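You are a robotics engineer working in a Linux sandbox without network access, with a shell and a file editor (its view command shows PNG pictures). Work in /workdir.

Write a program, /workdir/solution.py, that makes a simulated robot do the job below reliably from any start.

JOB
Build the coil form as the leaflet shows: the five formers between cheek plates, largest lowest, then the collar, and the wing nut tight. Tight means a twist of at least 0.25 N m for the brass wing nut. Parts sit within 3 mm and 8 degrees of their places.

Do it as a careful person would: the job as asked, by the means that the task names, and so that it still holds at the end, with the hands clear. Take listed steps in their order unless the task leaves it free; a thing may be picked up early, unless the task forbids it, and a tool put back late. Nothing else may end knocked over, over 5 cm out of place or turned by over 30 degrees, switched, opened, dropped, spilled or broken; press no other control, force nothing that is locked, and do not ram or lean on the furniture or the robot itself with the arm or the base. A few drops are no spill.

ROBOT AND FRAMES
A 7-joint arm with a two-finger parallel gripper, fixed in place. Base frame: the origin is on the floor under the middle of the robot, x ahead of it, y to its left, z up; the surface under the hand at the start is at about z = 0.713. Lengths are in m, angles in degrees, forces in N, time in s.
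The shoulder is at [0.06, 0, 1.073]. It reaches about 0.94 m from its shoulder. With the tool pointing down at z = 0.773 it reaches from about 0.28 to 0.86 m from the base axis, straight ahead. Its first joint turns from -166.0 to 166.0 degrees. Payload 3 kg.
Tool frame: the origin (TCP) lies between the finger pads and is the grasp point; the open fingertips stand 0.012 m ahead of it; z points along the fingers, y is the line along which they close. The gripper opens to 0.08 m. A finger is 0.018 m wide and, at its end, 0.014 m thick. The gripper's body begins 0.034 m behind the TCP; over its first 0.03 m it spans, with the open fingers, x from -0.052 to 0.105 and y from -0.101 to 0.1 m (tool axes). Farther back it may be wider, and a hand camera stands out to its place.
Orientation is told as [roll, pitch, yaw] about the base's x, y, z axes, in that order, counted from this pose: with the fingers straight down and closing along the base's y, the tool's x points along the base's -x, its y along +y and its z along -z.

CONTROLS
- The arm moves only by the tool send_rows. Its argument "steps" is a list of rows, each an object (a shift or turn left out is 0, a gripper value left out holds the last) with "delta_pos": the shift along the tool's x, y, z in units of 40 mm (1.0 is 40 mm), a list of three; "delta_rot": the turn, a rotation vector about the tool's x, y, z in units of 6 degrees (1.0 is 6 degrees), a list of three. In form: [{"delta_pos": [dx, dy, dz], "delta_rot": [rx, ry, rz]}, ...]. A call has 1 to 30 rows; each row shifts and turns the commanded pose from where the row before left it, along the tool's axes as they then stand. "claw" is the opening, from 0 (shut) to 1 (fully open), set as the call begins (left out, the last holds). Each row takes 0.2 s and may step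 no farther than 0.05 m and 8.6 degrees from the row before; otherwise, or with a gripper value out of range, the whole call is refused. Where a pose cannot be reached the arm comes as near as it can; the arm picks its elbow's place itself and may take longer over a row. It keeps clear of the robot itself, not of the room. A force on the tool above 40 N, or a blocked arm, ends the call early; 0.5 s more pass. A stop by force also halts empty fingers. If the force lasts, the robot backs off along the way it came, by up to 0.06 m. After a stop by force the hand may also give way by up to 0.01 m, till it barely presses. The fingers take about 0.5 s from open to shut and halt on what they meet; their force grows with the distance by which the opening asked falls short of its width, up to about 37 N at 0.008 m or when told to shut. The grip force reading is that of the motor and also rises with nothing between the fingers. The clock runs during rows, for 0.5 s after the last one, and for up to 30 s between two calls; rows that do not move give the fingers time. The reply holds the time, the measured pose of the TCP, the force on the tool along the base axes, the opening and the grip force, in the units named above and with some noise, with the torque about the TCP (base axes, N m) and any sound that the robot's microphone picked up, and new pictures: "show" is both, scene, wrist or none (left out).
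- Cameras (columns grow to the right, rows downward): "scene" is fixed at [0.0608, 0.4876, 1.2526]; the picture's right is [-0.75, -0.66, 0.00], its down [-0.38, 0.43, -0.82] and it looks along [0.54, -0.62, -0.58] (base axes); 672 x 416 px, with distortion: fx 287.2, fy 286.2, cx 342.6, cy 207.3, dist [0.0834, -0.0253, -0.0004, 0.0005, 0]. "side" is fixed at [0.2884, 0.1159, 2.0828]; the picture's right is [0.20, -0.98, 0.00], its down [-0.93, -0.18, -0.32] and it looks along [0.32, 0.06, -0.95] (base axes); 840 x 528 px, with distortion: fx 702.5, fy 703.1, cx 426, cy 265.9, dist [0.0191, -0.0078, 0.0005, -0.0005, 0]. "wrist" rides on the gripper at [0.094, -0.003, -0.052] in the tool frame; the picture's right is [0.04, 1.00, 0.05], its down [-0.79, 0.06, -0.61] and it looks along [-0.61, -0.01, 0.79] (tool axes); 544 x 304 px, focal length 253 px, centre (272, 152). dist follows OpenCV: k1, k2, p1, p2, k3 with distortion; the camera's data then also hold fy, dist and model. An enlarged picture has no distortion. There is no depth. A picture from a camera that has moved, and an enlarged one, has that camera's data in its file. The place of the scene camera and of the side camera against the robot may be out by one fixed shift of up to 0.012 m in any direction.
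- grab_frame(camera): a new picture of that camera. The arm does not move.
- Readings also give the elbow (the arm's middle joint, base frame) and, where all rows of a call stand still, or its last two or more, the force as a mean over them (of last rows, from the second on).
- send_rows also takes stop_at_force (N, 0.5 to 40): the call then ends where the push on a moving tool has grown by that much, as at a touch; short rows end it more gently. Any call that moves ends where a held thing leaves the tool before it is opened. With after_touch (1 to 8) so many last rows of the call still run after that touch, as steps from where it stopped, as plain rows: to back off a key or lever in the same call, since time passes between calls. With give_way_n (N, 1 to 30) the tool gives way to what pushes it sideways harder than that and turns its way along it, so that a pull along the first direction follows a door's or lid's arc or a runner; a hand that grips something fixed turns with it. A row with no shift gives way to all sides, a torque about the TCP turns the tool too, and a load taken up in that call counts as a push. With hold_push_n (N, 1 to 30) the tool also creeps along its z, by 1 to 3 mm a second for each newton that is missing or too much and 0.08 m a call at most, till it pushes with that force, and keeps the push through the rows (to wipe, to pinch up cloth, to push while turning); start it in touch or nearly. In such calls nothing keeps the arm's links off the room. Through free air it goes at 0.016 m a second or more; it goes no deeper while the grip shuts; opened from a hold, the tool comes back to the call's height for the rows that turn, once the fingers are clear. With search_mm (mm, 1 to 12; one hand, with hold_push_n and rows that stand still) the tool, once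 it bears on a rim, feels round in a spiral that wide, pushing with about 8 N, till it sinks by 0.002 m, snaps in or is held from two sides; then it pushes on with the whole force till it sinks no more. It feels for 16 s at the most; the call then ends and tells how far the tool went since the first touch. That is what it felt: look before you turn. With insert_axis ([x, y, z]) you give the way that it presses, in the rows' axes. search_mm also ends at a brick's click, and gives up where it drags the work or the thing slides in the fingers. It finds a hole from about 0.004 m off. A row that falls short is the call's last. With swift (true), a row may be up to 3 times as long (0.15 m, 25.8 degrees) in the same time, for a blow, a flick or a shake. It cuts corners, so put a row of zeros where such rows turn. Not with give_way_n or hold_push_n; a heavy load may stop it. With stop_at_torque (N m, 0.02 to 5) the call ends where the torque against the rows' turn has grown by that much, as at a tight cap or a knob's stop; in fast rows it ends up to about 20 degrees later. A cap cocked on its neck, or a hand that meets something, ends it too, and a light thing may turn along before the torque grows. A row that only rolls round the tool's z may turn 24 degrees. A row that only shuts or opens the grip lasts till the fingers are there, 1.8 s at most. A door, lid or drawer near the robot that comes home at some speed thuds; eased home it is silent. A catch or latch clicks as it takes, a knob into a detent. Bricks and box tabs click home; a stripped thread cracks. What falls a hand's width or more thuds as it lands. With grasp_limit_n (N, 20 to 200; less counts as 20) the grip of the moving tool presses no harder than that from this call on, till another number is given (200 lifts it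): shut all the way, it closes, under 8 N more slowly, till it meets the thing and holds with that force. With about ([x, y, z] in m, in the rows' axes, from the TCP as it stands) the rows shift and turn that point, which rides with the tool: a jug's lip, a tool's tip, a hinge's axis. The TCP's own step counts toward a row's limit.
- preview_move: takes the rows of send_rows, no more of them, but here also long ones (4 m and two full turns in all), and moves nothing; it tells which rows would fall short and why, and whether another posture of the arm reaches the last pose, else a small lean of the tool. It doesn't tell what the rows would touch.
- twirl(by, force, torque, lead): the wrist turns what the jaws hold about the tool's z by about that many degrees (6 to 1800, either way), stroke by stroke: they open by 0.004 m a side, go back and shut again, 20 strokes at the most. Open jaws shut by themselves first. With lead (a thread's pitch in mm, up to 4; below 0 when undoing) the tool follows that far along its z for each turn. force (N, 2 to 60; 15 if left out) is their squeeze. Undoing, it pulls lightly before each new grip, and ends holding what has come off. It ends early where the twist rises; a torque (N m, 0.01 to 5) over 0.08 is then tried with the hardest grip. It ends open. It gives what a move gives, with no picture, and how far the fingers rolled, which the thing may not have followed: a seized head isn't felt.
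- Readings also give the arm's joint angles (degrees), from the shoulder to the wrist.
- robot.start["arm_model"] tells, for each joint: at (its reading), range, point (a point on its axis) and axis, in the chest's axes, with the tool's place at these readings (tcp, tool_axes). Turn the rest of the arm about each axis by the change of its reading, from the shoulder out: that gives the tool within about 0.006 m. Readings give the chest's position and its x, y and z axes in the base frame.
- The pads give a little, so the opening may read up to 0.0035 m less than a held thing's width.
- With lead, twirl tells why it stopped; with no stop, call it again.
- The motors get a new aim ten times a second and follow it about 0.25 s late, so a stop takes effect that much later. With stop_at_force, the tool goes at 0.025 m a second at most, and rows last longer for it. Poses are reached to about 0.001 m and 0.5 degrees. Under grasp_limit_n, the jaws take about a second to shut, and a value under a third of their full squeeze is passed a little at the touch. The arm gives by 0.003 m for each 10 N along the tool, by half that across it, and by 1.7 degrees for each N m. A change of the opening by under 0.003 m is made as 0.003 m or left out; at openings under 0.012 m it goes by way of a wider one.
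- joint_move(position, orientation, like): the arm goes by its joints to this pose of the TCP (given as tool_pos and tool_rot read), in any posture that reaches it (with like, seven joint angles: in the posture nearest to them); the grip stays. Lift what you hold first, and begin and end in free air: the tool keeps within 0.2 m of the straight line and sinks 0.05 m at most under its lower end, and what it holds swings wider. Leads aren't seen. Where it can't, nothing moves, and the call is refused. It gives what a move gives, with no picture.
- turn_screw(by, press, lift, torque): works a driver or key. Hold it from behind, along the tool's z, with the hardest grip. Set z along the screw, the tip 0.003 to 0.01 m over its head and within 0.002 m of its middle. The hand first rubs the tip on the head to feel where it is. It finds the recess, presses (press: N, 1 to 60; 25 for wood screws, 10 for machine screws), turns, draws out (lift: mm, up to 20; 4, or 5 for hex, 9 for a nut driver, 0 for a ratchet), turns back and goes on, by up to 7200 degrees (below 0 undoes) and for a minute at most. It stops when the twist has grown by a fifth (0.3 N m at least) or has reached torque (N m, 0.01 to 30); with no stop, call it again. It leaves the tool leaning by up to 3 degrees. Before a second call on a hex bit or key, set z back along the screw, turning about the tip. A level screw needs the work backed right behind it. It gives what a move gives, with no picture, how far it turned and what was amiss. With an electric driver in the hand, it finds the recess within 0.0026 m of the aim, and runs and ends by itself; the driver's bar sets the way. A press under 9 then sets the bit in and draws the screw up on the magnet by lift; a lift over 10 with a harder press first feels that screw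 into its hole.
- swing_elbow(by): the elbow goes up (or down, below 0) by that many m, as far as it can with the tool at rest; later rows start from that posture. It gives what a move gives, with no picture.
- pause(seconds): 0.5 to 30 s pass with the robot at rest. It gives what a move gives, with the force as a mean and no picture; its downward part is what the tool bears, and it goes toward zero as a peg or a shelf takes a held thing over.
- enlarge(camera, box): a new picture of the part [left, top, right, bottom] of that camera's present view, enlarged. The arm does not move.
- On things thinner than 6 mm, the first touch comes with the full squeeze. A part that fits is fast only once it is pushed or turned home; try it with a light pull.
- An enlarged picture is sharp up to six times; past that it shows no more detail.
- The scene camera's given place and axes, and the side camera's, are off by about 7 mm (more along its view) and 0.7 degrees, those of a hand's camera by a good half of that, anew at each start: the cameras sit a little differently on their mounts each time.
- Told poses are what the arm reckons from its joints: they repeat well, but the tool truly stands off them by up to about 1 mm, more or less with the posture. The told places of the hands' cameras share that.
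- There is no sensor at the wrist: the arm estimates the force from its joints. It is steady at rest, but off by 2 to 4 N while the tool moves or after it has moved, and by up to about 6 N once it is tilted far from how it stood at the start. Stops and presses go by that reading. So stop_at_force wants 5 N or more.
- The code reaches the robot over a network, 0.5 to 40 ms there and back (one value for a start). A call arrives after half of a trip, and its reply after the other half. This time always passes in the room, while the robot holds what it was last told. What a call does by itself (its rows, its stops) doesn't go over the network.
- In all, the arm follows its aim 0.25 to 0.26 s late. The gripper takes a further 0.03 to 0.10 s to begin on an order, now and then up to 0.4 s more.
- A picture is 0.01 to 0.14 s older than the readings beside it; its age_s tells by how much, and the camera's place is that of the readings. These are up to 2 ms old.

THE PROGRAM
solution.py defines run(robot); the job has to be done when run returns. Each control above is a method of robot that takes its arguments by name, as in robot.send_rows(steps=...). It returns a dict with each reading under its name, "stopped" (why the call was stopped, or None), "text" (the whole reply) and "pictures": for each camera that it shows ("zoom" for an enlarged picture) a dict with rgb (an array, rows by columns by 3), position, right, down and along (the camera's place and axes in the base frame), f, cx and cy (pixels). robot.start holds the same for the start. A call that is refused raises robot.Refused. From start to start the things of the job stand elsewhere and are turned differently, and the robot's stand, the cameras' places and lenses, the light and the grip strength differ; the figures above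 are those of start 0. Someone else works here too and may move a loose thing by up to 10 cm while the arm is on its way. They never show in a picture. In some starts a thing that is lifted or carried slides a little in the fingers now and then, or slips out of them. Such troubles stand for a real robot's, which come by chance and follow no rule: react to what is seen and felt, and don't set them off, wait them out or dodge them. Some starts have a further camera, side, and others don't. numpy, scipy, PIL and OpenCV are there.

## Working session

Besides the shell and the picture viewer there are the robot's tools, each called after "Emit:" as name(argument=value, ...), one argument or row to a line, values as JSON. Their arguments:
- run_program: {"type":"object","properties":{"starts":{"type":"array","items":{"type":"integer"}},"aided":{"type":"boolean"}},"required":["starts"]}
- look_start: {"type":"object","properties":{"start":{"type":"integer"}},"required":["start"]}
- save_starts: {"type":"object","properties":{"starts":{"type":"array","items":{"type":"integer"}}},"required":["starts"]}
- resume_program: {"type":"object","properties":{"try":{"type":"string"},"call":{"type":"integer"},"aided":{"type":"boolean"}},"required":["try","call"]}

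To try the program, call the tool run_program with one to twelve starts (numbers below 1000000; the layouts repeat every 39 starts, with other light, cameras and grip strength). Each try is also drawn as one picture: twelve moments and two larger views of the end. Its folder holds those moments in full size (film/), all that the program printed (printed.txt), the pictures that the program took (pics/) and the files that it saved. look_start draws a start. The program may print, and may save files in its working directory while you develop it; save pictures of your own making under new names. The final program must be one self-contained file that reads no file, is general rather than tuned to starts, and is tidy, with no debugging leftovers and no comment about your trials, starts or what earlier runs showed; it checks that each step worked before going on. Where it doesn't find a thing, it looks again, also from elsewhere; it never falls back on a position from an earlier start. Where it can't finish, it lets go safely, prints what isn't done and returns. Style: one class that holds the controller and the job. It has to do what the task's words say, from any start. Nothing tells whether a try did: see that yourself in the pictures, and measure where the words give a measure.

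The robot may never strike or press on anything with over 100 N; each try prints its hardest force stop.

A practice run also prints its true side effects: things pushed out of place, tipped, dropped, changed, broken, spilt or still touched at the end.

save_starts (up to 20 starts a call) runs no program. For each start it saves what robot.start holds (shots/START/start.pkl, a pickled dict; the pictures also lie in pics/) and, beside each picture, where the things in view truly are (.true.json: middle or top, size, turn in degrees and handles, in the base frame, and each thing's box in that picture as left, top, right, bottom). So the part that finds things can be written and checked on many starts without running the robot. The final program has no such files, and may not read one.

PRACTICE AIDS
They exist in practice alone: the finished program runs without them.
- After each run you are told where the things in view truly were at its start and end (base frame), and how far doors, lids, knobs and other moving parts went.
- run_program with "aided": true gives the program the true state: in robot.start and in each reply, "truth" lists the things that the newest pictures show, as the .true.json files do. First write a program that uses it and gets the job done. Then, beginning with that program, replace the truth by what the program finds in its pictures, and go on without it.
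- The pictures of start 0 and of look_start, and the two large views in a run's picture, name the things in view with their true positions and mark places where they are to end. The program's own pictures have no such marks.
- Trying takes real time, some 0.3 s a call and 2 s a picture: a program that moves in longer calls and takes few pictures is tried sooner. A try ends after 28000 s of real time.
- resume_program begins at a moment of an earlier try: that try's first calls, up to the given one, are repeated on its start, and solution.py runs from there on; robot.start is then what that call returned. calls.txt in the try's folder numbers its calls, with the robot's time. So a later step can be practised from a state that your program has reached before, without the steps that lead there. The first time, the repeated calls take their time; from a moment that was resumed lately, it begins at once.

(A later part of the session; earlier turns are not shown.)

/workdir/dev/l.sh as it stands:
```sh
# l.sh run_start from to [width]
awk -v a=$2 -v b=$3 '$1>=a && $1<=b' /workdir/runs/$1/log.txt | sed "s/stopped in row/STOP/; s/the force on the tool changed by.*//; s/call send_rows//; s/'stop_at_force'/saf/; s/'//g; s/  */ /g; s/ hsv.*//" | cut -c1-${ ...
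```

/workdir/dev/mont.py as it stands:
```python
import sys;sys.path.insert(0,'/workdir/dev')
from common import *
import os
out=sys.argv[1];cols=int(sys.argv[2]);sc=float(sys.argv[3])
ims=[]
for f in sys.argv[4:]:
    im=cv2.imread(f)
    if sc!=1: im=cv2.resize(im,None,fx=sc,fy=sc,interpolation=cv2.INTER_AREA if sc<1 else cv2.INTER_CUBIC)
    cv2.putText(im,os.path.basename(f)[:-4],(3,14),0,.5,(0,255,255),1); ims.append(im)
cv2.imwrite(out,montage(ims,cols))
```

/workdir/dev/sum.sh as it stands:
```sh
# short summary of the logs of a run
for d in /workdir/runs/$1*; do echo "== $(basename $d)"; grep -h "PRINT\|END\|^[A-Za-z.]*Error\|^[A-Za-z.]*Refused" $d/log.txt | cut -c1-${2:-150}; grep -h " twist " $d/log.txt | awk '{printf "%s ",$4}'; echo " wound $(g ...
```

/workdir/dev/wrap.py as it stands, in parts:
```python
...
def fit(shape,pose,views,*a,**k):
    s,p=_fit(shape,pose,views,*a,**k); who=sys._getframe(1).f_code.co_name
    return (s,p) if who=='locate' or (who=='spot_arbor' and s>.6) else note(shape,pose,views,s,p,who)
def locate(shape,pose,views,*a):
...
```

Emit:
run_program(
  starts=[87,93,111,116,80,82,106,90],
  aided=true,
)

```text
start 87: the program ran to its end; ended at 889 s after 733 calls; force stops 0; side effects: none; picture: runs/016_start87/film.png
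truly, at the start (base frame, m): former arbor middle [0.35, 0.504, 0.791], turned -75.0 degrees; brown cheek plate middle [0.074, 0.747, 0.738], turned -67.0 degrees; red coil former middle [0.541, 0.326, 0.735], turned -22.0 degrees; brown cheek plate middle [0.124, 0.672, 0.738], turned 134.0 degrees; yellow coil former middle [0.656, 0.305, 0.735], turned -144.0 degrees; brown cheek plate middle [0.168, 0.598, 0.738], turned -30.0 degrees; green coil former middle [0.542, 0.419, 0.735], turned -75.0 degrees; brown cheek plate middle [0.2, 0.814, 0.738], turned -83.0 degrees; blue coil former middle [0.59, 0.251, 0.735], turned -148.0 degrees; brown cheek plate middle [0.245, 0.741, 0.738], turned -72.0 degrees; white coil former middle [0.478, 0.349, 0.735], turned 35.0 degrees; brown cheek plate middle [0.29, 0.672, 0.738], turned 97.0 degrees; clamp collar middle [0.464, 0.258, 0.733], turned 137.0 degrees; brass wing nut middle [0.478, 0.224, 0.737], turned -8.0 degrees; former board middle [0.564, 0.325, 0.724], turned -40.0 degrees
truly, at the end (base frame, m): former arbor middle [0.35, 0.504, 0.791], turned -75.0 degrees; brown cheek plate middle [0.35, 0.503, 0.751], turned 105.0 degrees; red coil former middle [0.35, 0.504, 0.76], turned -75.0 degrees; brown cheek plate middle [0.35, 0.504, 0.824], turned 104.0 degrees; yellow coil former middle [0.35, 0.504, 0.778], turned -75.0 degrees; brown cheek plate middle [0.35, 0.504, 0.805], turned -75.0 degrees; green coil former middle [0.349, 0.504, 0.796], turned -76.0 degrees; brown cheek plate middle [0.35, 0.504, 0.842], turned 104.0 degrees; blue coil former middle [0.35, 0.504, 0.815], turned -74.0 degrees; brown cheek plate middle [0.35, 0.504, 0.787], turned 105.0 degrees; white coil former middle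 [0.35, 0.504, 0.833], turned 105.0 degrees; brown cheek plate middle [0.35, 0.504, 0.769], turned 105.0 degrees; clamp collar middle [0.35, 0.504, 0.85], turned 105.0 degrees; brass wing nut middle [0.35, 0.504, 0.866], turned -89.0 degrees; cheek board middle [0.179, 0.707, 0.728], turned -59.0 degrees; former board middle [0.564, 0.325, 0.724], turned -40.0 degrees
Trying again: the wing nut is not where it was.

start 93: the program ran to its end; ended at 1325 s after 2685 calls; force stops 0; side effects: none; picture: runs/016_start93/film.png
truly, at the start (base frame, m): former arbor middle [0.496, 0.498, 0.772], turned -161.0 degrees; brown cheek plate middle [0.199, 0.674, 0.723], turned 137.0 degrees; red coil former middle [0.611, 0.261, 0.718], turned 119.0 degrees; brown cheek plate middle [0.259, 0.607, 0.723], turned 163.0 degrees; yellow coil former middle [0.757, 0.276, 0.718], turned -99.0 degrees; brown cheek plate middle [0.318, 0.547, 0.723], turned 126.0 degrees; green coil former middle [0.664, 0.391, 0.718], turned 124.0 degrees; brown cheek plate middle [0.313, 0.775, 0.723], turned -66.0 degrees; blue coil former middle [0.636, 0.211, 0.718], turned 142.0 degrees; brown cheek plate middle [0.37, 0.712, 0.723], turned 133.0 degrees; white coil former middle [0.601, 0.336, 0.718], turned 174.0 degrees; brown cheek plate middle [0.424, 0.641, 0.723], turned 135.0 degrees; clamp collar middle [0.555, 0.286, 0.717], turned 174.0 degrees; brass wing nut middle [0.581, 0.201, 0.72], turned -140.0 degrees
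truly, at the end (base frame, m): 
Trying again: the green former is not where it was.
Trying again: the fingers did not close on the wing nut.
Trying again: the wing nut was not found.
Trying again: the wing nut was not found.
Trying again: the wing nut was not found.
Trying again: the wing nut was not found.
Trying again: the wing nut was not found.
Trying again: the wing nut was not found.
Trying again: the wing nut was not found.
Trying again: the wing nut was not found.
Trying again: the wing nut was not found.
Trying again: the wing nut was not found.
CRASH

start 111: the program ran to its end; ended at 878 s after 648 calls; force stops 0; side effects: none; picture: runs/016_start111/film.png
truly, at the start (base frame, m): former arbor middle [0.507, 0.408, 0.796], turned -91.0 degrees; brown cheek plate middle [0.408, 0.733, 0.738], turned -101.0 degrees; red coil former middle [0.512, 0.137, 0.735], turned -49.0 degrees; brown cheek plate middle [0.383, 0.646, 0.738], turned 104.0 degrees; yellow coil former middle [0.611, 0.061, 0.735], turned 15.0 degrees; brown cheek plate middle [0.375, 0.552, 0.738], turned 87.0 degrees; green coil former middle [0.605, 0.24, 0.735], turned 114.0 degrees; brown cheek plate middle [0.534, 0.706, 0.738], turned -104.0 degrees; blue coil former middle [0.509, 0.027, 0.735], turned 128.0 degrees; brown cheek plate middle [0.517, 0.624, 0.738], turned -94.0 degrees; white coil former middle [0.458, 0.217, 0.735], turned -85.0 degrees; brown cheek plate middle [0.5, 0.529, 0.738], turned -111.0 degrees; clamp collar middle [0.393, 0.173, 0.733], turned 1.0 degrees; brass wing nut middle [0.411, 0.087, 0.739], turned -107.0 degrees
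truly, at the end (base frame, m): former arbor middle [0.507, 0.408, 0.796], turned -91.0 degrees; brown cheek plate middle [0.507, 0.408, 0.83], turned 87.0 degrees; red coil former middle [0.507, 0.408, 0.762], turned -92.0 degrees; brown cheek plate middle [0.507, 0.408, 0.752], turned -92.0 degrees; yellow coil former middle [0.507, 0.407, 0.782], turned 88.0 degrees; brown cheek plate middle [0.507, 0.407, 0.772], turned 88.0 degrees; green coil former middle [0.507, 0.408, 0.801], turned 88.0 degrees; brown cheek plate middle [0.507, 0.408, 0.85], turned 87.0 degrees; blue coil former middle [0.507, 0.408, 0.821], turned 88.0 degrees; brown cheek plate middle [0.507, 0.408, 0.811], turned 88.0 degrees; white coil former middle [0.507, 0.407, 0.84], turned -93.0 degrees; brown cheek plate middle [0.507, 0.408, 0.791], turned 88.0 degrees; clamp collar middle [0.507, 0.408, 0.858], turned 116.0 degrees; brass wing nut middle [0.507, 0.408, 0.875], turned 104.0 degrees; former board middle [0.53, 0.13, 0.723], turned -80.0 degrees; cheek board middle [0.454, 0.629, 0.727], turned -100.0 degrees

start 116: the program ran to its end; ended at 939 s after 645 calls; force stops 0; side effects: none; picture: runs/016_start116/film.png
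truly, at the start (base frame, m): former arbor middle [0.538, 0.544, 0.789], turned 138.0 degrees; brown cheek plate middle [0.205, 0.721, 0.733], turned -81.0 degrees; red coil former middle [0.827, 0.318, 0.728], turned -170.0 degrees; brown cheek plate middle [0.24, 0.647, 0.733], turned 95.0 degrees; yellow coil former middle [0.72, 0.292, 0.728], turned 110.0 degrees; brown cheek plate middle [0.283, 0.57, 0.733], turned -65.0 degrees; green coil former middle [0.683, 0.397, 0.728], turned -38.0 degrees; brown cheek plate middle [0.321, 0.784, 0.733], turned 117.0 degrees; blue coil former middle [0.767, 0.227, 0.728], turned -75.0 degrees; brown cheek plate middle [0.354, 0.702, 0.733], turned 117.0 degrees; white coil former middle [0.647, 0.276, 0.728], turned -176.0 degrees; brown cheek plate middle [0.398, 0.626, 0.733], turned 125.0 degrees; clamp collar middle [0.639, 0.205, 0.726], turned -39.0 degrees; brass wing nut middle [0.691, 0.165, 0.732], turned -23.0 degrees; cheek board middle [0.3, 0.673, 0.721], turned -64.0 degrees; former board middle [0.736, 0.286, 0.716], turned -31.0 degrees
truly, at the end (base frame, m): former arbor middle [0.538, 0.544, 0.789], turned 138.0 degrees; brown cheek plate middle [0.539, 0.544, 0.824], turned 136.0 degrees; red coil former middle [0.538, 0.544, 0.755], turned 138.0 degrees; brown cheek plate middle [0.538, 0.544, 0.804], turned -44.0 degrees; yellow coil former middle [0.539, 0.544, 0.775], turned 137.0 degrees; brown cheek plate middle [0.538, 0.544, 0.785], turned -43.0 degrees; green coil former middle [0.539, 0.544, 0.794], turned -43.0 degrees; brown cheek plate middle [0.538, 0.544, 0.843], turned 135.0 degrees; blue coil former middle [0.539, 0.544, 0.814], turned 137.0 degrees; brown cheek plate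 middle [0.538, 0.544, 0.745], turned 137.0 degrees; white coil former middle [0.539, 0.544, 0.833], turned -45.0 degrees; brown cheek plate middle [0.538, 0.544, 0.765], turned 137.0 degrees; clamp collar middle [0.538, 0.543, 0.852], turned 173.0 degrees; brass wing nut middle [0.538, 0.544, 0.869], turned 61.0 degrees; cheek board middle [0.3, 0.673, 0.721], turned -64.0 degrees; coil form leaflet middle [0.8, 0.706, 0.836], turned -43.0 degrees

start 80: the program ran to its end; ended at 801 s after 605 calls; force stops 0; side effects: none; picture: runs/016_start80/film.png
truly, at the start (base frame, m): former arbor middle [0.352, 0.357, 0.782], turned -48.0 degrees; brown cheek plate middle [0.084, 0.595, 0.731], turned -41.0 degrees; red coil former middle [0.673, 0.196, 0.727], turned 174.0 degrees; brown cheek plate middle [0.154, 0.532, 0.731], turned -74.0 degrees; yellow coil former middle [0.5, 0.193, 0.727], turned 130.0 degrees; brown cheek plate middle [0.215, 0.475, 0.731], turned 137.0 degrees; green coil former middle [0.572, 0.301, 0.727], turned 133.0 degrees; brown cheek plate middle [0.185, 0.693, 0.731], turned -37.0 degrees; blue coil former middle [0.535, 0.133, 0.727], turned 40.0 degrees; brown cheek plate middle [0.244, 0.632, 0.731], turned 139.0 degrees; white coil former middle [0.498, 0.262, 0.727], turned -29.0 degrees; brown cheek plate middle [0.305, 0.574, 0.731], turned -72.0 degrees; clamp collar middle [0.403, 0.226, 0.726], turned 154.0 degrees; brass wing nut middle [0.468, 0.126, 0.731], turned -95.0 degrees; former board middle [0.545, 0.209, 0.716], turned -63.0 degrees
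truly, at the end (base frame, m): former arbor middle [0.353, 0.357, 0.782], turned -48.0 degrees; brown cheek plate middle [0.352, 0.358, 0.742], turned -48.0 degrees; red coil former middle [0.352, 0.357, 0.751], turned -48.0 degrees; brown cheek plate middle [0.353, 0.357, 0.796], turned -48.0 degrees; yellow coil former middle [0.353, 0.357, 0.769], turned 132.0 degrees; brown cheek plate middle [0.353, 0.358, 0.814], turned 132.0 degrees; green coil former middle [0.353, 0.357, 0.787], turned 132.0 degrees; brown cheek plate middle [0.353, 0.358, 0.832], turned 132.0 degrees; blue coil former middle [0.353, 0.358, 0.805], turned 130.0 degrees; brown cheek plate middle [0.353, 0.357, 0.76], turned 133.0 degrees; white coil former middle [0.352, 0.357, 0.823], turned -47.0 degrees; brown cheek plate middle [0.353, 0.357, 0.778], turned -48.0 degrees; clamp collar middle [0.353, 0.358, 0.84], turned -112.0 degrees; brass wing nut middle [0.353, 0.357, 0.855], turned 133.0 degrees; former board middle [0.545, 0.209, 0.716], turned -63.0 degrees; cheek board middle [0.199, 0.585, 0.72], turned -44.0 degrees
Trying again: the yellow former is not where it was.
Trying again: the collar did not go over the stud.

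start 82: the program ran to its end; ended at 934 s after 1011 calls; force stops 0; side effects: the hand isn't clear of form nut; picture: runs/016_start82/film.png
truly, at the start (base frame, m): former arbor middle [0.524, 0.469, 0.777], turned -129.0 degrees; brown cheek plate middle [0.188, 0.669, 0.721], turned 139.0 degrees; red coil former middle [0.664, 0.32, 0.717], turned 157.0 degrees; brown cheek plate middle [0.252, 0.618, 0.721], turned 158.0 degrees; yellow coil former middle [0.753, 0.333, 0.717], turned 108.0 degrees; brown cheek plate middle [0.324, 0.566, 0.721], turned -43.0 degrees; green coil former middle [0.686, 0.416, 0.717], turned 88.0 degrees; brown cheek plate middle [0.268, 0.77, 0.721], turned 159.0 degrees; blue coil former middle [0.662, 0.229, 0.717], turned 108.0 degrees; brown cheek plate middle [0.338, 0.727, 0.721], turned -15.0 degrees; white coil former middle [0.608, 0.378, 0.717], turned 122.0 degrees; brown cheek plate middle [0.404, 0.675, 0.721], turned -36.0 degrees; clamp collar middle [0.581, 0.273, 0.715], turned -134.0 degrees; brass wing nut middle [0.609, 0.2, 0.719], turned -103.0 degrees; former board middle [0.678, 0.319, 0.705], turned -48.0 degrees; cheek board middle [0.296, 0.672, 0.71], turned -37.0 degrees
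truly, at the end (base frame, m): former arbor middle [0.524, 0.469, 0.777], turned -129.0 degrees; brown cheek plate middle [0.524, 0.469, 0.772], turned -130.0 degrees; red coil former middle [0.524, 0.469, 0.744], turned -129.0 degrees; brown cheek plate middle [0.524, 0.469, 0.792], turned 51.0 degrees; yellow coil former middle [0.524, 0.469, 0.763], turned -129.0 degrees; brown cheek plate middle [0.524, 0.469, 0.734], turned -130.0 degrees; green coil former middle [0.524, 0.469, 0.782], turned -129.0 degrees; brown cheek plate middle [0.524, 0.469, 0.753], turned -129.0 degrees; blue coil former middle [0.524, 0.469, 0.801], turned 51.0 degrees; brown cheek plate middle [0.524, 0.469, 0.811], turned 50.0 degrees; white coil former middle [0.524, 0.469, 0.82], turned 51.0 degrees; brown cheek plate middle [0.524, 0.469, 0.83], turned 51.0 degrees; clamp collar middle [0.524, 0.469, 0.838], turned 87.0 degrees; brass wing nut middle [0.61, 0.201, 0.719], turned -104.0 degrees; former board middle [0.678, 0.319, 0.705], turned -48.0 degrees; brass thumb nut middle [0.615, 0.298, 0.383], turned -46.0 degrees
Trying again: the yellow former is not where it was.
Trying again: the wing nut is not where it was.
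Trying again: the wing nut is not where it was.
Trying again: the wing nut is not where it was.
Trying again: the wing nut is not where it was.
Trying again: the wing nut is not where it was.
Trying again: the wing nut is not where it was.
Trying again: the wing nut is not where it was.
Trying again: the wing nut is not where it was.
Trying again: the wing nut is not where it was.
Trying again: the wing nut is not where it was.
Trying again: the wing nut is not where it was.
CRASH

start 106: the program ran to its end; ended at 857 s after 639 calls; force stops 0; side effects: none; picture: runs/016_start106/film.png
truly, at the start (base frame, m): former arbor middle [0.523, 0.519, 0.781], turned 41.0 degrees; brown cheek plate middle [0.152, 0.741, 0.725], turned 164.0 degrees; red coil former middle [0.748, 0.295, 0.72], turned 117.0 degrees; brown cheek plate middle [0.218, 0.682, 0.725], turned 137.0 degrees; yellow coil former middle [0.646, 0.337, 0.72], turned -94.0 degrees; brown cheek plate middle [0.265, 0.627, 0.725], turned 142.0 degrees; green coil former middle [0.71, 0.422, 0.72], turned 122.0 degrees; brown cheek plate middle [0.255, 0.837, 0.725], turned -30.0 degrees; blue coil former middle [0.675, 0.223, 0.72], turned -34.0 degrees; brown cheek plate middle [0.312, 0.778, 0.725], turned 136.0 degrees; white coil former middle [0.591, 0.41, 0.72], turned 88.0 degrees; brown cheek plate middle [0.373, 0.722, 0.725], turned 139.0 degrees; clamp collar middle [0.582, 0.299, 0.719], turned -9.0 degrees; brass wing nut middle [0.589, 0.227, 0.724], turned -73.0 degrees
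truly, at the end (base frame, m): former arbor middle [0.523, 0.519, 0.781], turned 41.0 degrees; brown cheek plate middle [0.523, 0.519, 0.757], turned 41.0 degrees; red coil former middle [0.524, 0.519, 0.747], turned 41.0 degrees; brown cheek plate middle [0.523, 0.519, 0.834], turned 39.0 degrees; yellow coil former middle [0.523, 0.519, 0.767], turned 40.0 degrees; brown cheek plate middle [0.523, 0.519, 0.815], turned 39.0 degrees; green coil former middle [0.523, 0.519, 0.786], turned 40.0 degrees; brown cheek plate middle [0.523, 0.519, 0.796], turned -140.0 degrees; blue coil former middle [0.523, 0.519, 0.805], turned 39.0 degrees; brown cheek plate middle [0.524, 0.519, 0.776], turned 40.0 degrees; white coil former middle [0.523, 0.519, 0.824], turned -140.0 degrees; brown cheek plate middle [0.523, 0.519, 0.738], turned 40.0 degrees; clamp collar middle [0.524, 0.519, 0.842], turned 131.0 degrees; brass wing nut middle [0.523, 0.519, 0.859], turned 37.0 degrees; former board middle [0.666, 0.334, 0.709], turned -60.0 degrees; coil form leaflet middle [0.789, 0.655, 0.836], turned -49.0 degrees
Trying again: the red former slipped out of the fingers.
Trying again: the yellow former did not go over the post.
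Trying again: the green former did not go over the post.
Trying again: the wing nut is not seen in the fingers.

start 90: the program ran to its end; ended at 966 s after 717 calls; force stops 0; side effects: none; picture: runs/016_start90/film.png
truly, at the start (base frame, m): former arbor middle [0.552, 0.551, 0.788], turned -147.0 degrees; brown cheek plate middle [0.172, 0.678, 0.738], turned 138.0 degrees; red coil former middle [0.786, 0.39, 0.733], turned -178.0 degrees; brown cheek plate middle [0.252, 0.629, 0.738], turned 149.0 degrees; yellow coil former middle [0.652, 0.354, 0.733], turned 77.0 degrees; brown cheek plate middle [0.336, 0.581, 0.738], turned 149.0 degrees; green coil former middle [0.681, 0.479, 0.733], turned -17.0 degrees; brown cheek plate middle [0.238, 0.785, 0.738], turned -45.0 degrees; blue coil former middle [0.692, 0.296, 0.733], turned 115.0 degrees; brown cheek plate middle [0.323, 0.736, 0.738], turned 161.0 degrees; white coil former middle [0.617, 0.407, 0.733], turned 130.0 degrees; brown cheek plate middle [0.404, 0.689, 0.738], turned -44.0 degrees; clamp collar middle [0.55, 0.376, 0.732], turned -144.0 degrees; brass wing nut middle [0.631, 0.273, 0.735], turned -151.0 degrees; former board middle [0.681, 0.38, 0.722], turned -56.0 degrees
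truly, at the end (base frame, m): former arbor middle [0.552, 0.551, 0.788], turned -147.0 degrees; brown cheek plate middle [0.552, 0.551, 0.838], turned 33.0 degrees; red coil former middle [0.552, 0.551, 0.757], turned -147.0 degrees; brown cheek plate middle [0.552, 0.551, 0.748], turned 33.0 degrees; yellow coil former middle [0.552, 0.551, 0.775], turned -147.0 degrees; brown cheek plate middle [0.552, 0.551, 0.784], turned 32.0 degrees; green coil former middle [0.552, 0.551, 0.793], turned 33.0 degrees; brown cheek plate middle [0.552, 0.551, 0.766], turned 33.0 degrees; blue coil former middle [0.552, 0.551, 0.811], turned -147.0 degrees; brown cheek plate middle [0.552, 0.551, 0.802], turned 33.0 degrees; white coil former middle [0.552, 0.551, 0.829], turned 33.0 degrees; brown cheek plate middle [0.552, 0.551, 0.82], turned -147.0 degrees; clamp collar middle [0.552, 0.551, 0.846], turned -15.0 degrees; brass wing nut middle [0.552, 0.551, 0.861], turned 146.0 degrees; former board middle [0.681, 0.38, 0.722], turned -56.0 degrees; coil form leaflet middle [0.748, 0.753, 0.843], turned -41.0 degrees
Trying again: the green former slipped out of the fingers.
Trying again: the cheek plate slipped out of the fingers.
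Trying again: the cheek plate is not where it was.
Trying again: the collar did not go over the stud.
```

```bash
cd /workdir && sh dev/sum.sh 016 | grep -v "was not found" | uniq -f2; n=$(grep -m1 "ADD 12" runs/016_start93/log.txt | cut -d' ' -f1); sh dev/l.sh 016_start93 $n $((n+45)) 200; grep -m2 TRUTH runs/016_start93/log.txt | tail -1 | grep -o "('brass[^)]*)"; n=$(grep -m1 "ADD 12" runs/016_start82/log.txt | cut -d' ' -f1); sh dev/l.sh 016_start82 $n $((n+50)) 200 | grep -v TRUTH
```

```text
== 016_start106
144 135 PRINT Trying again: the red former slipped out of the fingers.
239 265 PRINT Trying again: the yellow former did not go over the post.
316 362 PRINT Trying again: the green former did not go over the post.
533 652 PRINT Trying again: the wing nut is not seen in the fingers.
639 858 END 13 real 1048 cpu 39
-0.09 0.09 -0.02 0.08 0.04 -0.10 0.13 -0.02 0.57  wound 0
== 016_start111
648 878 END 13 real 1106 cpu 44
-0.03 -0.05 0.08 -0.02 0.03 0.02 0.04 -0.06 0.14 -0.01 0.03 0.64  wound 0
== 016_start116
645 939 END 13 real 1167 cpu 38
-0.07 -0.01 0.05 0.19 0.03 0.03 -0.10 0.20 -0.03 0.20 -0.02 -0.04 0.16 0.02 0.37 0.49  wound 0
== 016_start80
186 196 PRINT Trying again: the yellow former is not where it was.
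453 532 PRINT Trying again: the collar did not go over the stud.
605 801 END 13 real 1090 cpu 39
0.04 0.04 0.17 0.00 0.15 0.02 0.02 0.04 -0.06 0.19 0.10 0.04 0.56  wound 0
== 016_start82
193 216 PRINT Trying again: the yellow former is not where it was.
480 645 PRINT Trying again: the wing nut is not where it was.
RuntimeError: the wing nut is not where it was
1011 934 END 12 real 1014 cpu 132
 wound 0
465 561 PRINT Trying again: the wing nut is not where it was.
733 888 END 13 real 1147 cpu 58
0.03 0.03 0.01 0.00 0.00 0.04 0.02 0.02 0.47  wound 0
== 016_start90
259 307 PRINT Trying again: the green former slipped out of the fingers.
314 381 PRINT Trying again: the cheek plate slipped out of the fingers.
453 568 PRINT Trying again: the cheek plate is not where it was.
513 652 PRINT Trying again: the collar did not go over the stud.
717 966 END 13 real 1214 cpu 49
0.06 0.10 0.01 0.05 -0.03 -0.02 0.00 0.07 -0.22 0.50  wound 0
== 016_start93
254 283 PRINT Trying again: the green former is not where it was.
481 577 PRINT Trying again: the fingers did not close on the wing nut.
2685 1321 END 12 real 2007 cpu 474
 wound 1
468 554 fit 242 <genexpr> collar 0.93 d [-0.6 0.3 -0. ] [ 0. -0. 1.2] 
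468 554 fit 243 <genexpr> collar 0.93 d [ 0.8 -0.4 -0. ] [ 0. -0. 1.2] 
468 554 fit 244 accept collar 0.93 d [ 0.8 -0.4 -0. ] [ 0. -0. 1.2] share 1.00
468 554 ADD 12 wing nut real 555 cpu 33
471 558 fit 245 <genexpr> wing 0.77 d [ 0.1 -0.1 0. ] [ 0. -0. -1.5] 
471 558 fit 246 <genexpr> wing 0.77 d [0.1 0.5 0. ] [ 0. -0. 1.5] 
471 558 fit 247 confirm wing 0.77 d [0.1 0.5 0. ] [ 0. -0. 1.5] share 1.00
471 558 survey [586.4 190.7] missing {}
472 558 fit 248 <genexpr> wing 0.80 d [0.2 0.2 0. ] [ 0. -0. 0.] 
472 558 fit 249 <genexpr> wing 0.80 d [0.2 0.2 0. ] [ 0. -0. 0.] 
472 558 fit 250 confirm wing 0.80 d [0.2 0.2 0. ] [ 0. -0. 0.] share 1.00
472 558 grasp wing nut [586.6 191.4 719. ] y156.3 t90.0 tool [-0. 7.5 14. ] y-90.0 t140.0 open 12.0 fall 0 [517.6 79.2 50.9 -27. ]
474 570 {saf: 12} [578.7 202.1 771.4] F [1.5, -0.1, 2.6] Tz 0.09 w 0.0536 q7 -33.3 
475 570 fit 251 <genexpr> wing 0.79 d [-0.7 0.4 -0. ] [-0. -0. -1.9] 
475 570 fit 252 <genexpr> wing 0.80 d [-0.7 0.3 0. ] [-0. -0. 0.8] 
475 570 fit 253 confirm wing 0.74 d [-0.7 0.3 0. ] [-0. -0. 0.8] share 0.84
479 574 {saf: 7.0} [577.1 202.4 726.3] F [2.3, 0.0, 1.1] Tz 0.06 w 0.0536 q7 -29.1 
480 576 {claw: 0.0} [577.1 202.4 726.4] F [2.0, -0.1, 0.4] Tz 0.1 w 0.0028 q7 -29.1 
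481 577 PRINT Trying again: the fingers did not close on the wing nut.
482 577 TRUTH [(former, 496, 498, 772, -161.0, 0), (brown, 497, 498, 785, -161.0, 0), (red, 497, 498, 741, 18.0, 0), (brown, 496, 498, 750, -162.0, 0), (yellow, 497, 498, 759, -161.0, 0), (brown, 497,
483 579 ADD 12 wing nut real 573 cpu 34
486 584 fit 254 <genexpr> wing 0.16 d [-1. 1. -0.] [-0. -0. 4.5] 
486 584 fit 255 <genexpr> wing -0.06 d [ 1.4 1.4 -0. ] [-0. -0. 5.1] 
486 584 fit 256 confirm wing 0.16 d [ 9.5 -6. -0. ] [-0. -0. -7.5] 
502 584 nutc 9 3.5s [[598.2 194.9 723.9] y130.0 t124.0, [576. 178.5 719.1] y130.0 t90.0, [603.2 181.9 723.9] y90.0 t124.0, [576.6 178.6 719.1] y130.0 t90.0]
503 584 fit 257 <genexpr> wing 0.38 d [-0.5 1.4 0. ] [-0. -0. 3.4] 
503 584 fit 258 <genexpr> wing 0.38 d [0.2 0. 0. ] [-0. -0. 0.6] 
503 584 fit 259 survey wing 0.38 d [0.2 0. 0. ] [-0. -0. 0.6] 
504 584 fit 260 <genexpr> wing 0.41 d [ 1.5 -1.7 0. ] [ 0. -0. 4.3] 
504 584 fit 261 <genexpr> wing 0.41 d [ 1.5 -1.7 0. ] [ 0. -0. 4.3] 
504 584 fit 262 survey wing 0.41 d [ 1.5 -1.7 0. ] [ 0. -0. 4.3] 
505 584 fit 263 <genexpr> wing 0.33 d [-1.3 -2. 0. ] [ 0. -0. -3.7] 
505 584 fit 264 <genexpr> wing 0.33 d [-0.6 -1.1 0. ] [ 0. -0. -0.8] 
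505 584 fit 265 survey wing 0.33 d [-0.6 -1.3 0. ] [ 0. -0. -0.7] 
506 584 fit 266 <genexpr> wing 0.39 d [ 1.3 -1.9 0. ] [-0. -0. 5.] 
506 584 fit 267 <genexpr> wing 0.39 d [ 1.3 -1.9 0. ] [-0. -0. 5.] 
506 584 fit 268 survey wing 0.39 d [ 1.3 -1.9 0. ] [-0. -0. 5.] 
506 584 survey [585.9 191.8] missing {wing nut: 1}
('brass', 590, 187, 727, 129.0, 166)
474 630 fit 242 <genexpr> collar 0.91 d [-0.3 -0. -0. ] [-0. -0. 4.2] 
474 630 fit 243 <genexpr> collar 0.90 d [ 0.4 -0. -0. ] [-0. -0. 4.] 
474 630 fit 244 accept collar 0.91 d [ 0.4 -0. -0. ] [-0. -0. 4.2] share 1.00
474 630 ADD 12 wing nut real 601 cpu 37
476 635 survey [620.4 196.5] missing {}
477 635 fit 245 <genexpr> wing 0.72 d [ 0.2 -0.2 -0. ] [-0. -0. -0.5] 
477 635 fit 246 <genexpr> wing 0.71 d [ 0.7 2. -0. ] [-0. -0. 2.5] 
477 635 fit 247 confirm wing 0.77 d [ 4.4 3.2 -10.1] [-0. 0. 1.6] share 0.98
477 635 grasp wing nut [624.8 199.7 708.3] y-62.4 t90.0 tool [ 0. 5.7 15.4] y90.0 t102.0 open 12.0 fall 0 [504.3 36.8 9.9 65. ]
479 645 {saf: 12} [609.9 202.3 759.1] F [1.7, -1.0, 1.4] Tz 0.07 w 0.0581 q7 36.0 
480 645 fit 248 <genexpr> wing 0.26 d [-0.8 -0.1 0. ] [-0. 0. 0.6] 
480 645 fit 249 <genexpr> wing 0.15 d [ 0.9 -1.1 -0. ] [ 0. -0. 0.2] 
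480 645 fit 250 confirm wing 0.20 d [11.1 -3.6 0. ] [-0. 0. 6.6] 
480 645 PRINT Trying again: the wing nut is not where it was.
482 646 ADD 12 wing nut real 613 cpu 38
500 649 nutc 8 3.5s [[621.2 208.7 724. ] y110.0 t124.0, [622.4 163.6 718.7] y120.0 t90.0, [630.4 155.6 718.7] y150.0 t90.0, [602.4 186.6 709.4] y140.0 t0.0]
501 649 fit 251 <genexpr> wing 0.34 d [-1.7 -0.6 -0. ] [-0. -0. -0.9] 
501 649 fit 252 <genexpr> wing 0.34 d [-1.1 0.7 -0. ] [-0. 0. -0.1] 
501 649 fit 253 survey wing 0.34 d [-1.1 0.7 -0. ] [-0. 0. -0.1] 
502 649 fit 254 <genexpr> wing 0.21 d [-0.6 1.3 -0. ] [-0. 0. -4.8] 
502 649 fit 255 <genexpr> wing 0.24 d [-0.1 -1.4 -0. ] [ 0. -0. 4.2] 
502 649 fit 256 survey wing 0.37 d [-0.7 -1.2 2. ] [ -5.4 -15.5 10.7] 
503 649 fit 257 <genexpr> wing 0.25 d [-1.6 0.5 0. ] [ 0. -0. -4.3] 
503 649 fit 258 <genexpr> wing 0.22 d [-0.3 -0.5 0. ] [ 0. -0. -0.3] 
503 649 fit 259 survey wing 0.35 d [-12.7 6.4 13.8] [ -3.3 -19.4 -18.3] 
504 649 fit 260 <genexpr> wing 0.15 d [ 0.2 -0.1 -0. ] [ 0. -0. 0.3] 
504 649 fit 261 <genexpr> wing 0.14 d [ 1.2 -1. -0. ] [ 0. 0. -1.4] 
504 649 fit 262 survey wing 0.15 d [ 0.2 0.6 -0. ] [ 0. -0. -5.7] 
504 649 survey [624.8 199.7] missing {wing nut: 1}
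522 656 nutc 9 3.5s [[621. 199.1 718.7] y-100.0 t90.0, [625. 187.1 718.7] y-140.0 t90.0, [625. 203.1 724. ] y100.0 t124.0, [627.1 157.2 718.7] y130.0 t90.0]
523 656 fit 263 <genexpr> wing 0.60 d [-0. -0.2 -0. ] [-0. -0. -0.1] 
523 656 fit 264 <genexpr> wing 0.59 d [-0. -0.9 -0. ] [-0. -0. -3.1] 
523 656 fit 265 survey wing 0.67 d [ 3.2 4.4 -13.1] [ 0. 0. -3.4] share 1.00
523 656 survey [667.2 101.3] missing {}
```

```bash
cd /workdir && sed -i "s/if who=='locate' or/if who in('locate','<genexpr>') or/" dev/wrap.py; grep TRUTH runs/016_start82/log.txt | grep -o "('brass[^)]*)" | uniq;  grep TRUTH runs/016_start93/log.txt | grep -o "('brass[^)]*)" | uniq; grep "survey wing" runs/016_start82/log.txt | head -3; grep "grasp wing" runs/01[56]*/log.txt | grep -v "t0.0 tool" | cut -c1-170 | uniq -w 22; python dev/mont.py /tmp/m.png 3 0.75 $(ls runs/016_start82/ov/*survey_wing.jpg | head -1) runs/016_start82/ov/{247,265,250}_* runs/016_start93/ov/{253,262}_*
```

```text
('brass', 610, 201, 718, -103.0, 90)
('brass', 610, 201, 719, -104.0, 90)
('brass', 615, 298, 383, -46.0, 0)
('brass', 610, 201, 719, -104.0, 90)
('brass', 615, 298, 383, -46.0, 0)
('brass', 610, 201, 719, -104.0, 90)
('brass', 615, 298, 383, -46.0, 0)
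('brass', 610, 201, 719, -104.0, 90)
('brass', 615, 298, 383, -46.0, 0)
('brass', 610, 201, 719, -104.0, 90)
('brass', 615, 298, 383, -46.0, 0)
('brass', 610, 201, 719, -104.0, 90)
('brass', 615, 298, 383, -46.0, 0)
('brass', 610, 201, 719, -104.0, 90)
('brass', 615, 298, 383, -46.0, 0)
('brass', 610, 201, 719, -104.0, 90)
('brass', 615, 298, 383, -46.0, 0)
('brass', 610, 201, 719, -104.0, 90)
('brass', 615, 298, 383, -46.0, 0)
('brass', 610, 201, 719, -104.0, 90)
('brass', 615, 298, 383, -46.0, 0)
('brass', 610, 201, 719, -104.0, 90)
('brass', 615, 298, 383, -46.0, 0)
('brass', 580, 199, 720, -140.0, 90)
('brass', 590, 187, 727, 129.0, 166)
126 96   fit 55 survey wing 0.83 d [ 0.6  1.8 -0. ] [-0.   0.   6.6] share 0.91
501 649   fit 253 survey wing 0.34 d [-1.1  0.7 -0. ] [-0.   0.  -0.1] 
502 649   fit 256 survey wing 0.37 d [-0.7 -1.2  2. ] [ -5.4 -15.5  10.7] 
runs/015_start106/log.txt:527 663  grasp wing nut [589.2 227.3 709.2] y107.1 t3.8 tool [ 0.   0.  14.5] y-180.0 t180.0 open 12.0 fall 0 [496.3   0.9  15.6  97. ]
runs/015_start82/log.txt:470 635  grasp wing nut [620.1 196.8 718.8] y-84.4 t90.0 tool [ 0.   5.7 15.3] y90.0 t102.0 open 14.0 fall 0 [495.4  35.2  10.3  65. ]
runs/015_start87/log.txt:445 550  grasp wing nut [479.7 235.6 729.9] y92.0 t94.7 tool [ 2.1  4.2 14.2] y63.5 t60.3 open 14.0 fall 0 [468.9  31.1  40.4 -23. ]
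runs/015_start90/log.txt:526 671  grasp wing nut [640.  265.7 729.5] y-70.2 t88.2 tool [ 1.3  6.7 14.6] y-100.7 t141.8 open 14.0 fall 0 [604.6  59.8  61.5 -39. ]
runs/016_start82/log.txt:477 635  grasp wing nut [624.8 199.7 708.3] y-62.4 t90.0 tool [ 0.   5.7 15.4] y90.0 t102.0 open 12.0 fall 0 [504.3  36.8   9.9  65. ]
runs/016_start87/log.txt:462 552  grasp wing nut [484.3 234.8 727.3] y-133.2 t90.0 tool [-0.   6.2 14.5] y90.0 t102.0 open 12.0 fall 0 [ 422.5   61.1   10.2 -109. ]
runs/016_start90/log.txt:532 670  grasp wing nut [639.2 265.7 731. ] y-65.7 t89.3 tool [ 1.2  7.  14.5] y-99.6 t140.7 open 12.0 fall 0 [605.   59.2  61.9 -39. ]
runs/016_start93/log.txt:472 558  grasp wing nut [586.6 191.4 719. ] y156.3 t90.0 tool [-0.   7.5 14. ] y-90.0 t140.0 open 12.0 fall 0 [517.6  79.2  50.9 -27. ]
```

View /tmp/m.png

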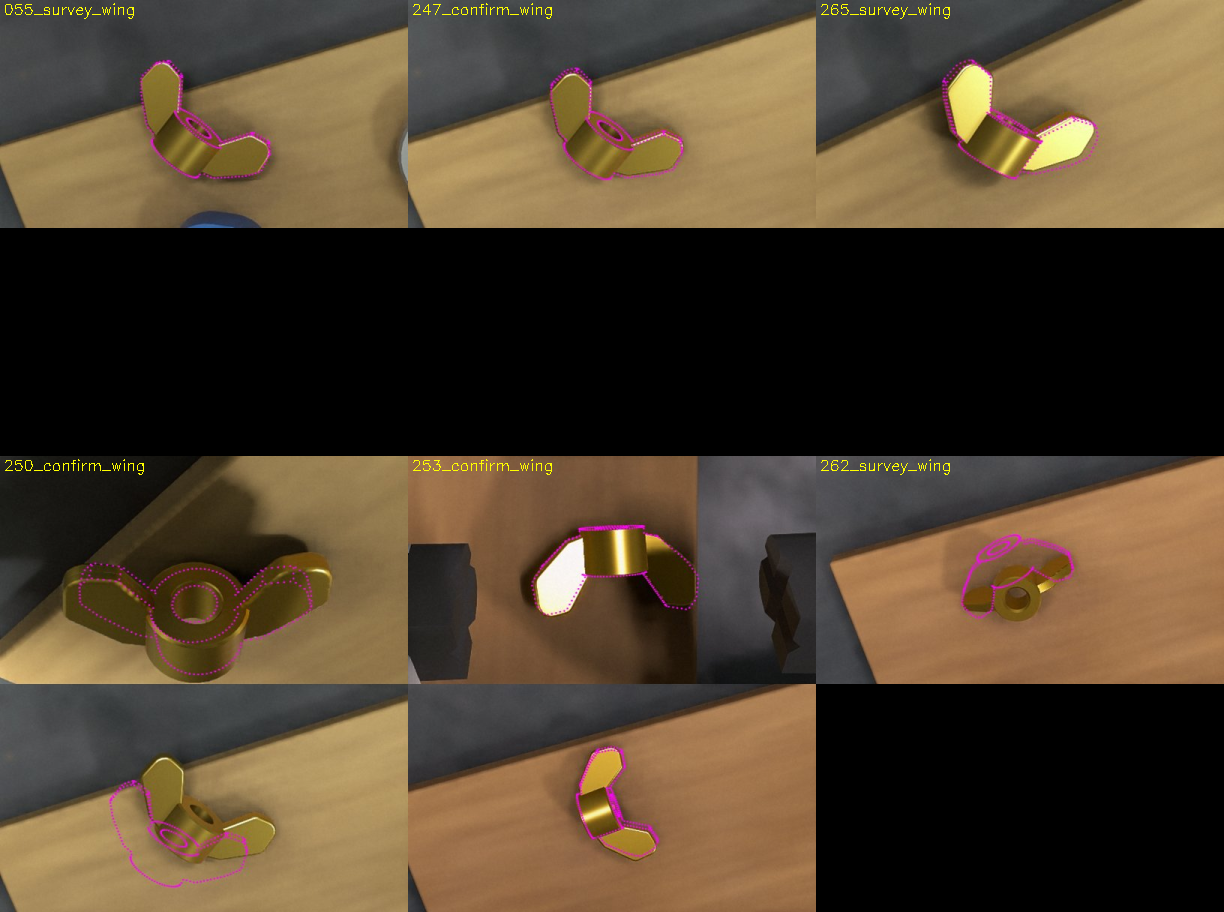

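```bash
cd /workdir && sed -i 's/| cut -c1/| grep -v "genexpr\\|TRUTH" | cut -c1/' dev/l.sh; sh dev/l.sh 016_start80 428 470 150; echo;  sh dev/l.sh 016_start90 490 528 150;  echo;  sh dev/l.sh 016_start106 224 239 150; echo;  sh dev/l.sh 016_start106 305 316 150;  sh dev/l.sh 016_start106 515 546 150; grep CAL runs/016_start{80,90,106}/log.txt
```

```text
428 499 survey [403.4 226.3] missing {}
429 499 fit 230 confirm collar 0.96 d [ 0.3 -0.2 0. ] [ 0. -0. 6.9] share 1.00
429 499 grasp collar [403.7 226.1 720.1] y-0.0 t0.0 tool [ 1.9 -0.7 16.2] y-20.0 t155.0 open 12.0 fall 0 [413.9 32.8 35.9 19. ]
432 508 {saf: 12} [405. 225.8 781.5] F [0.0, 0.3, 0.1] Tz 0.59 w 0.0426 q7 10.1 
433 508 fit 233 confirm collar 0.89 d [-0.2 -0.1 0. ] [-0. -0. -1.1] share 1.00
439 515 {saf: 7.0} [404.3 225.7 736. ] F [0.2, 0.1, -1.7] Tz 0.58 w 0.0426 q7 4.6 
440 516 {claw: 0.0} [404.3 225.6 735.9] F [0.0, 0.1, -1.4] Tz 0.56 w 0.0294 q7 4.6 
441 518 {saf: 12} [404.6 225.2 761.3] F [-0.4, 0.1, -1.5] Tz 0.28 w 0.0294 q7 7.5 
448 525 fit 234 check_arbor arbor 0.78 d [-0.1 0.1 -0. ] [-0. 0. -0.1] 
450 527 fit 237 measure_grip collar 0.87 d [-0.1 -0.1 1.3] [ 0. -0. -3.] share 1.00
453 532 {saf: 8} [351.8 358.1 866.6] F [0.5, 1.5, -0.3] Tz 0.19 w 0.0294 q7 -41.7 STOP 3: 
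453 532 PRINT Trying again: the collar did not go over the stud.
455 532 ADD 11 collar real 522 cpu 34
461 538 fit 238 check_arbor arbor 0.74 d [-0. -0.1 0. ] [-0. 0. 0.] 
463 539 fit 241 measure_grip collar 0.84 d [-0.2 -0.6 0. ] [ 0. -0. 0.6] share 1.00
465 542 {saf: 8} [352.2 358.6 851.5] F [0.2, -0.4, 0.8] Tz 0.38 w 0.0294 q7 -15.4 
468 545 fit 244 accept collar 0.95 d [-0.2 -0.4 -0. ] [-0. 0. 5.1] share 1.00
468 545 ADD 12 wing nut real 537 cpu 35
470 548 survey [468.1 126.8] missing {}

490 618 fit 255 confirm collar 0.97 d [0.7 0.1 0. ] [ 0. -0. 1.6] share 1.00
490 618 grasp collar [550.6 376. 725.6] y-0.0 t0.0 tool [ 1.5 -1.3 14.9] y-40.0 t170.0 open 12.0 fall 0 [555.6 17.7 33.7 61. ]
493 628 {saf: 12} [553.1 374.1 785.2] F [0.9, 0.2, 0.4] Tz 0.28 w 0.0428 q7 51.7 
494 628 fit 258 confirm collar 0.91 d [-0.3 -0.8 0. ] [-0. -0. -0.3] share 1.00
500 634 {saf: 7.0} [551.7 373.9 741.1] F [2.1, 1.8, -0.1] Tz 0.21 w 0.0428 q7 50.0 
501 635 {claw: 0.0} [551.7 373.9 741. ] F [2.1, 1.6, 1.0] Tz 0.22 w 0.0292 q7 50.2 
502 637 {saf: 12} [551.7 373.8 765.8] F [0.4, 1.0, -2.2] Tz 0.05 w 0.0292 q7 51.3 
508 644 fit 259 check_arbor arbor 0.75 d [0.2 0.1 0. ] [-0. 0. 0.2] 
510 646 fit 262 measure_grip collar 0.83 d [0.3 0.2 0. ] [ 0. -0. 0.9] share 1.00
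513 652 {saf: 8} [550.7 549.8 872.8] F [1.3, -2.0, 0.3] Tz 0.28 w 0.0296 q7 -144.5 STOP 4: 
513 652 PRINT Trying again: the collar did not go over the stud.
515 653 ADD 11 collar real 628 cpu 36
521 660 fit 263 check_arbor arbor 0.76 d [-0.2 -0.1 -0. ] [-0. 0. 0.] 
523 661 fit 266 measure_grip collar 0.85 d [-0.4 -1.5 1.5] [ 0. -0. 1.9] share 1.00
525 664 {saf: 8} [552. 553. 857.4] F [1.2, -0.6, 0.9] Tz 0.12 w 0.0296 q7 -37.4 
528 666 fit 269 accept collar 0.98 d [-0.4 -0.5 -0. ] [-0. 0. -3.2] share 1.00
528 666 ADD 12 wing nut real 646 cpu 37

224 250 {claw: 0.0} [667.2 336.3 729. ] F [-0.8, 0.5, 0.7] Tz 0.15 w 0.04 q7 18.7 
225 251 {saf: 12} [667.6 336. 754.3] F [-0.8, 1.5, -2.4] Tz 0.15 w 0.04 q7 18.9 
231 259 fit 116 check_arbor arbor 0.85 d [-0. -0.2 0. ] [ 0. -0. 0.] 
233 260 fit 119 measure_grip yellow 0.90 d [-0.3 -0.1 -2.7] [ 0. 0. -0.1] share 1.00
235 263 {saf: 8} [508.7 535.7 857. ] F [-0.9, 0.7, 1.0] Tz 0.03 w 0.04 q7 -65.0 
237 265 fit 122 measure_grip yellow 0.95 d [-0.2 0.6 0.2] [3.6 2.5 0.1] share 1.00
238 265 fit 125 measure_grip yellow 0.95 d [ 0. 0. -0.] [-0. 0. 0.] share 1.00
239 265 fit 128 measure_grip yellow 0.95 d [-0. 0. -0.] [-0. -0. -0.] share 1.00
239 265 PRINT Trying again: the yellow former did not go over the post.

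308 356 fit 161 check_arbor arbor 0.81 d [0.3 0. 0. ] [-0. 0. -0.2] 
310 358 fit 164 measure_grip green 0.90 d [ 0.2 -0.4 -0. ] [-0. -0. -0.1] share 1.00
312 360 {saf: 8} [516.8 525.8 854.7] F [-2.0, 0.7, 0.7] Tz 0.02 w 0.0358 q7 -74.2 
314 362 fit 167 measure_grip green 0.89 d [-1.2 0.6 -3.1] [ 3.7 3.2 -0.1] share 1.00
315 362 fit 170 measure_grip green 0.90 d [0.1 0. 0. ] [0. 0. 0.] share 1.00
316 362 fit 173 measure_grip green 0.91 d [ 0. -0. 0.] [ 0. 0. -0.] share 1.00
316 362 PRINT Trying again: the green former did not go over the post.
516 624 survey [588.1 227.3] missing {}
517 624 fit 279 confirm wing 0.82 d [-0.2 -0.2 -0. ] [-0. -0. 0.1] share 0.98
517 624 grasp wing nut [588. 227.1 713.5] y107.1 t0.0 tool [ 0. 0. 14.5] y-180.0 t180.0 open 12.0 fall 0 [505.8 1. 21.9 97. ]
519 634 {saf: 12} [587.9 227.2 773.6] F [-1.3, -0.4, 1.7] Tz 0.12 w 0.031 q7 81.5 
520 634 fit 282 confirm wing 0.80 d [ 0.1 0.2 -0.5] [-0. -0. -0.3] share 1.00
522 637 {saf: 7.0} [588.2 227.2 728.1] F [-0.8, 1.1, 1.4] Tz 0.09 w 0.031 q7 79.8 
523 638 {claw: 0.0} [588.1 227.2 728.1] F [-1.0, 1.2, 1.5] Tz 0.1 w 0.0173 q7 79.8 
524 640 {saf: 12} [587.9 226.9 752.9] F [-1.1, 0.1, -1.0] Tz 0.08 w 0.0173 q7 80.7 
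531 650 fit 283 check_arbor arbor 0.80 d [0. 0. 0.] [-0. 0. 0.] 
533 652 fit 286 measure_grip wing 0.45 d [ 0.5 -1.6 0. ] [ 0. -0. 1.4] 
533 652 PRINT Trying again: the wing nut is not seen in the fingers.
535 653 ADD 12 wing nut real 627 cpu 36
541 657 fit 287 check_arbor arbor 0.79 d [ 0.1 -0. 0. ] [-0. 0. 0.] 
543 658 fit 290 measure_grip wing 0.72 d [-0.6 -0.1 -1.5] [-0. -0. 7.5] share 1.00
545 661 {saf: 6} [522.6 519.6 869.3] F [-1.8, 0.8, 1.9] Tz 0.05 w 0.0173 q7 -98.2 STOP 4: 
runs/016_start80/log.txt:64 47 CAL [352.4 357.6 711.5] y41.8 t0.0 s 0.9508 [ 1.6  1.4 -1. ] [0.11, -0.09, 0.02] real 52
runs/016_start90/log.txt:65 48 CAL [552.2 550.7 716.9] y-56.7 t0.0 s 0.9581 [-0.5  0.8 -4.9] [-0.11, -0.16, 0.32] real 52
runs/016_start106/log.txt:66 47 CAL [522.4 519.3 704.5] y-49.2 t0.0 s 1.0242 [-2.1  4.  -1.6] [-0.01, 0.09, -0.22] real 53
```

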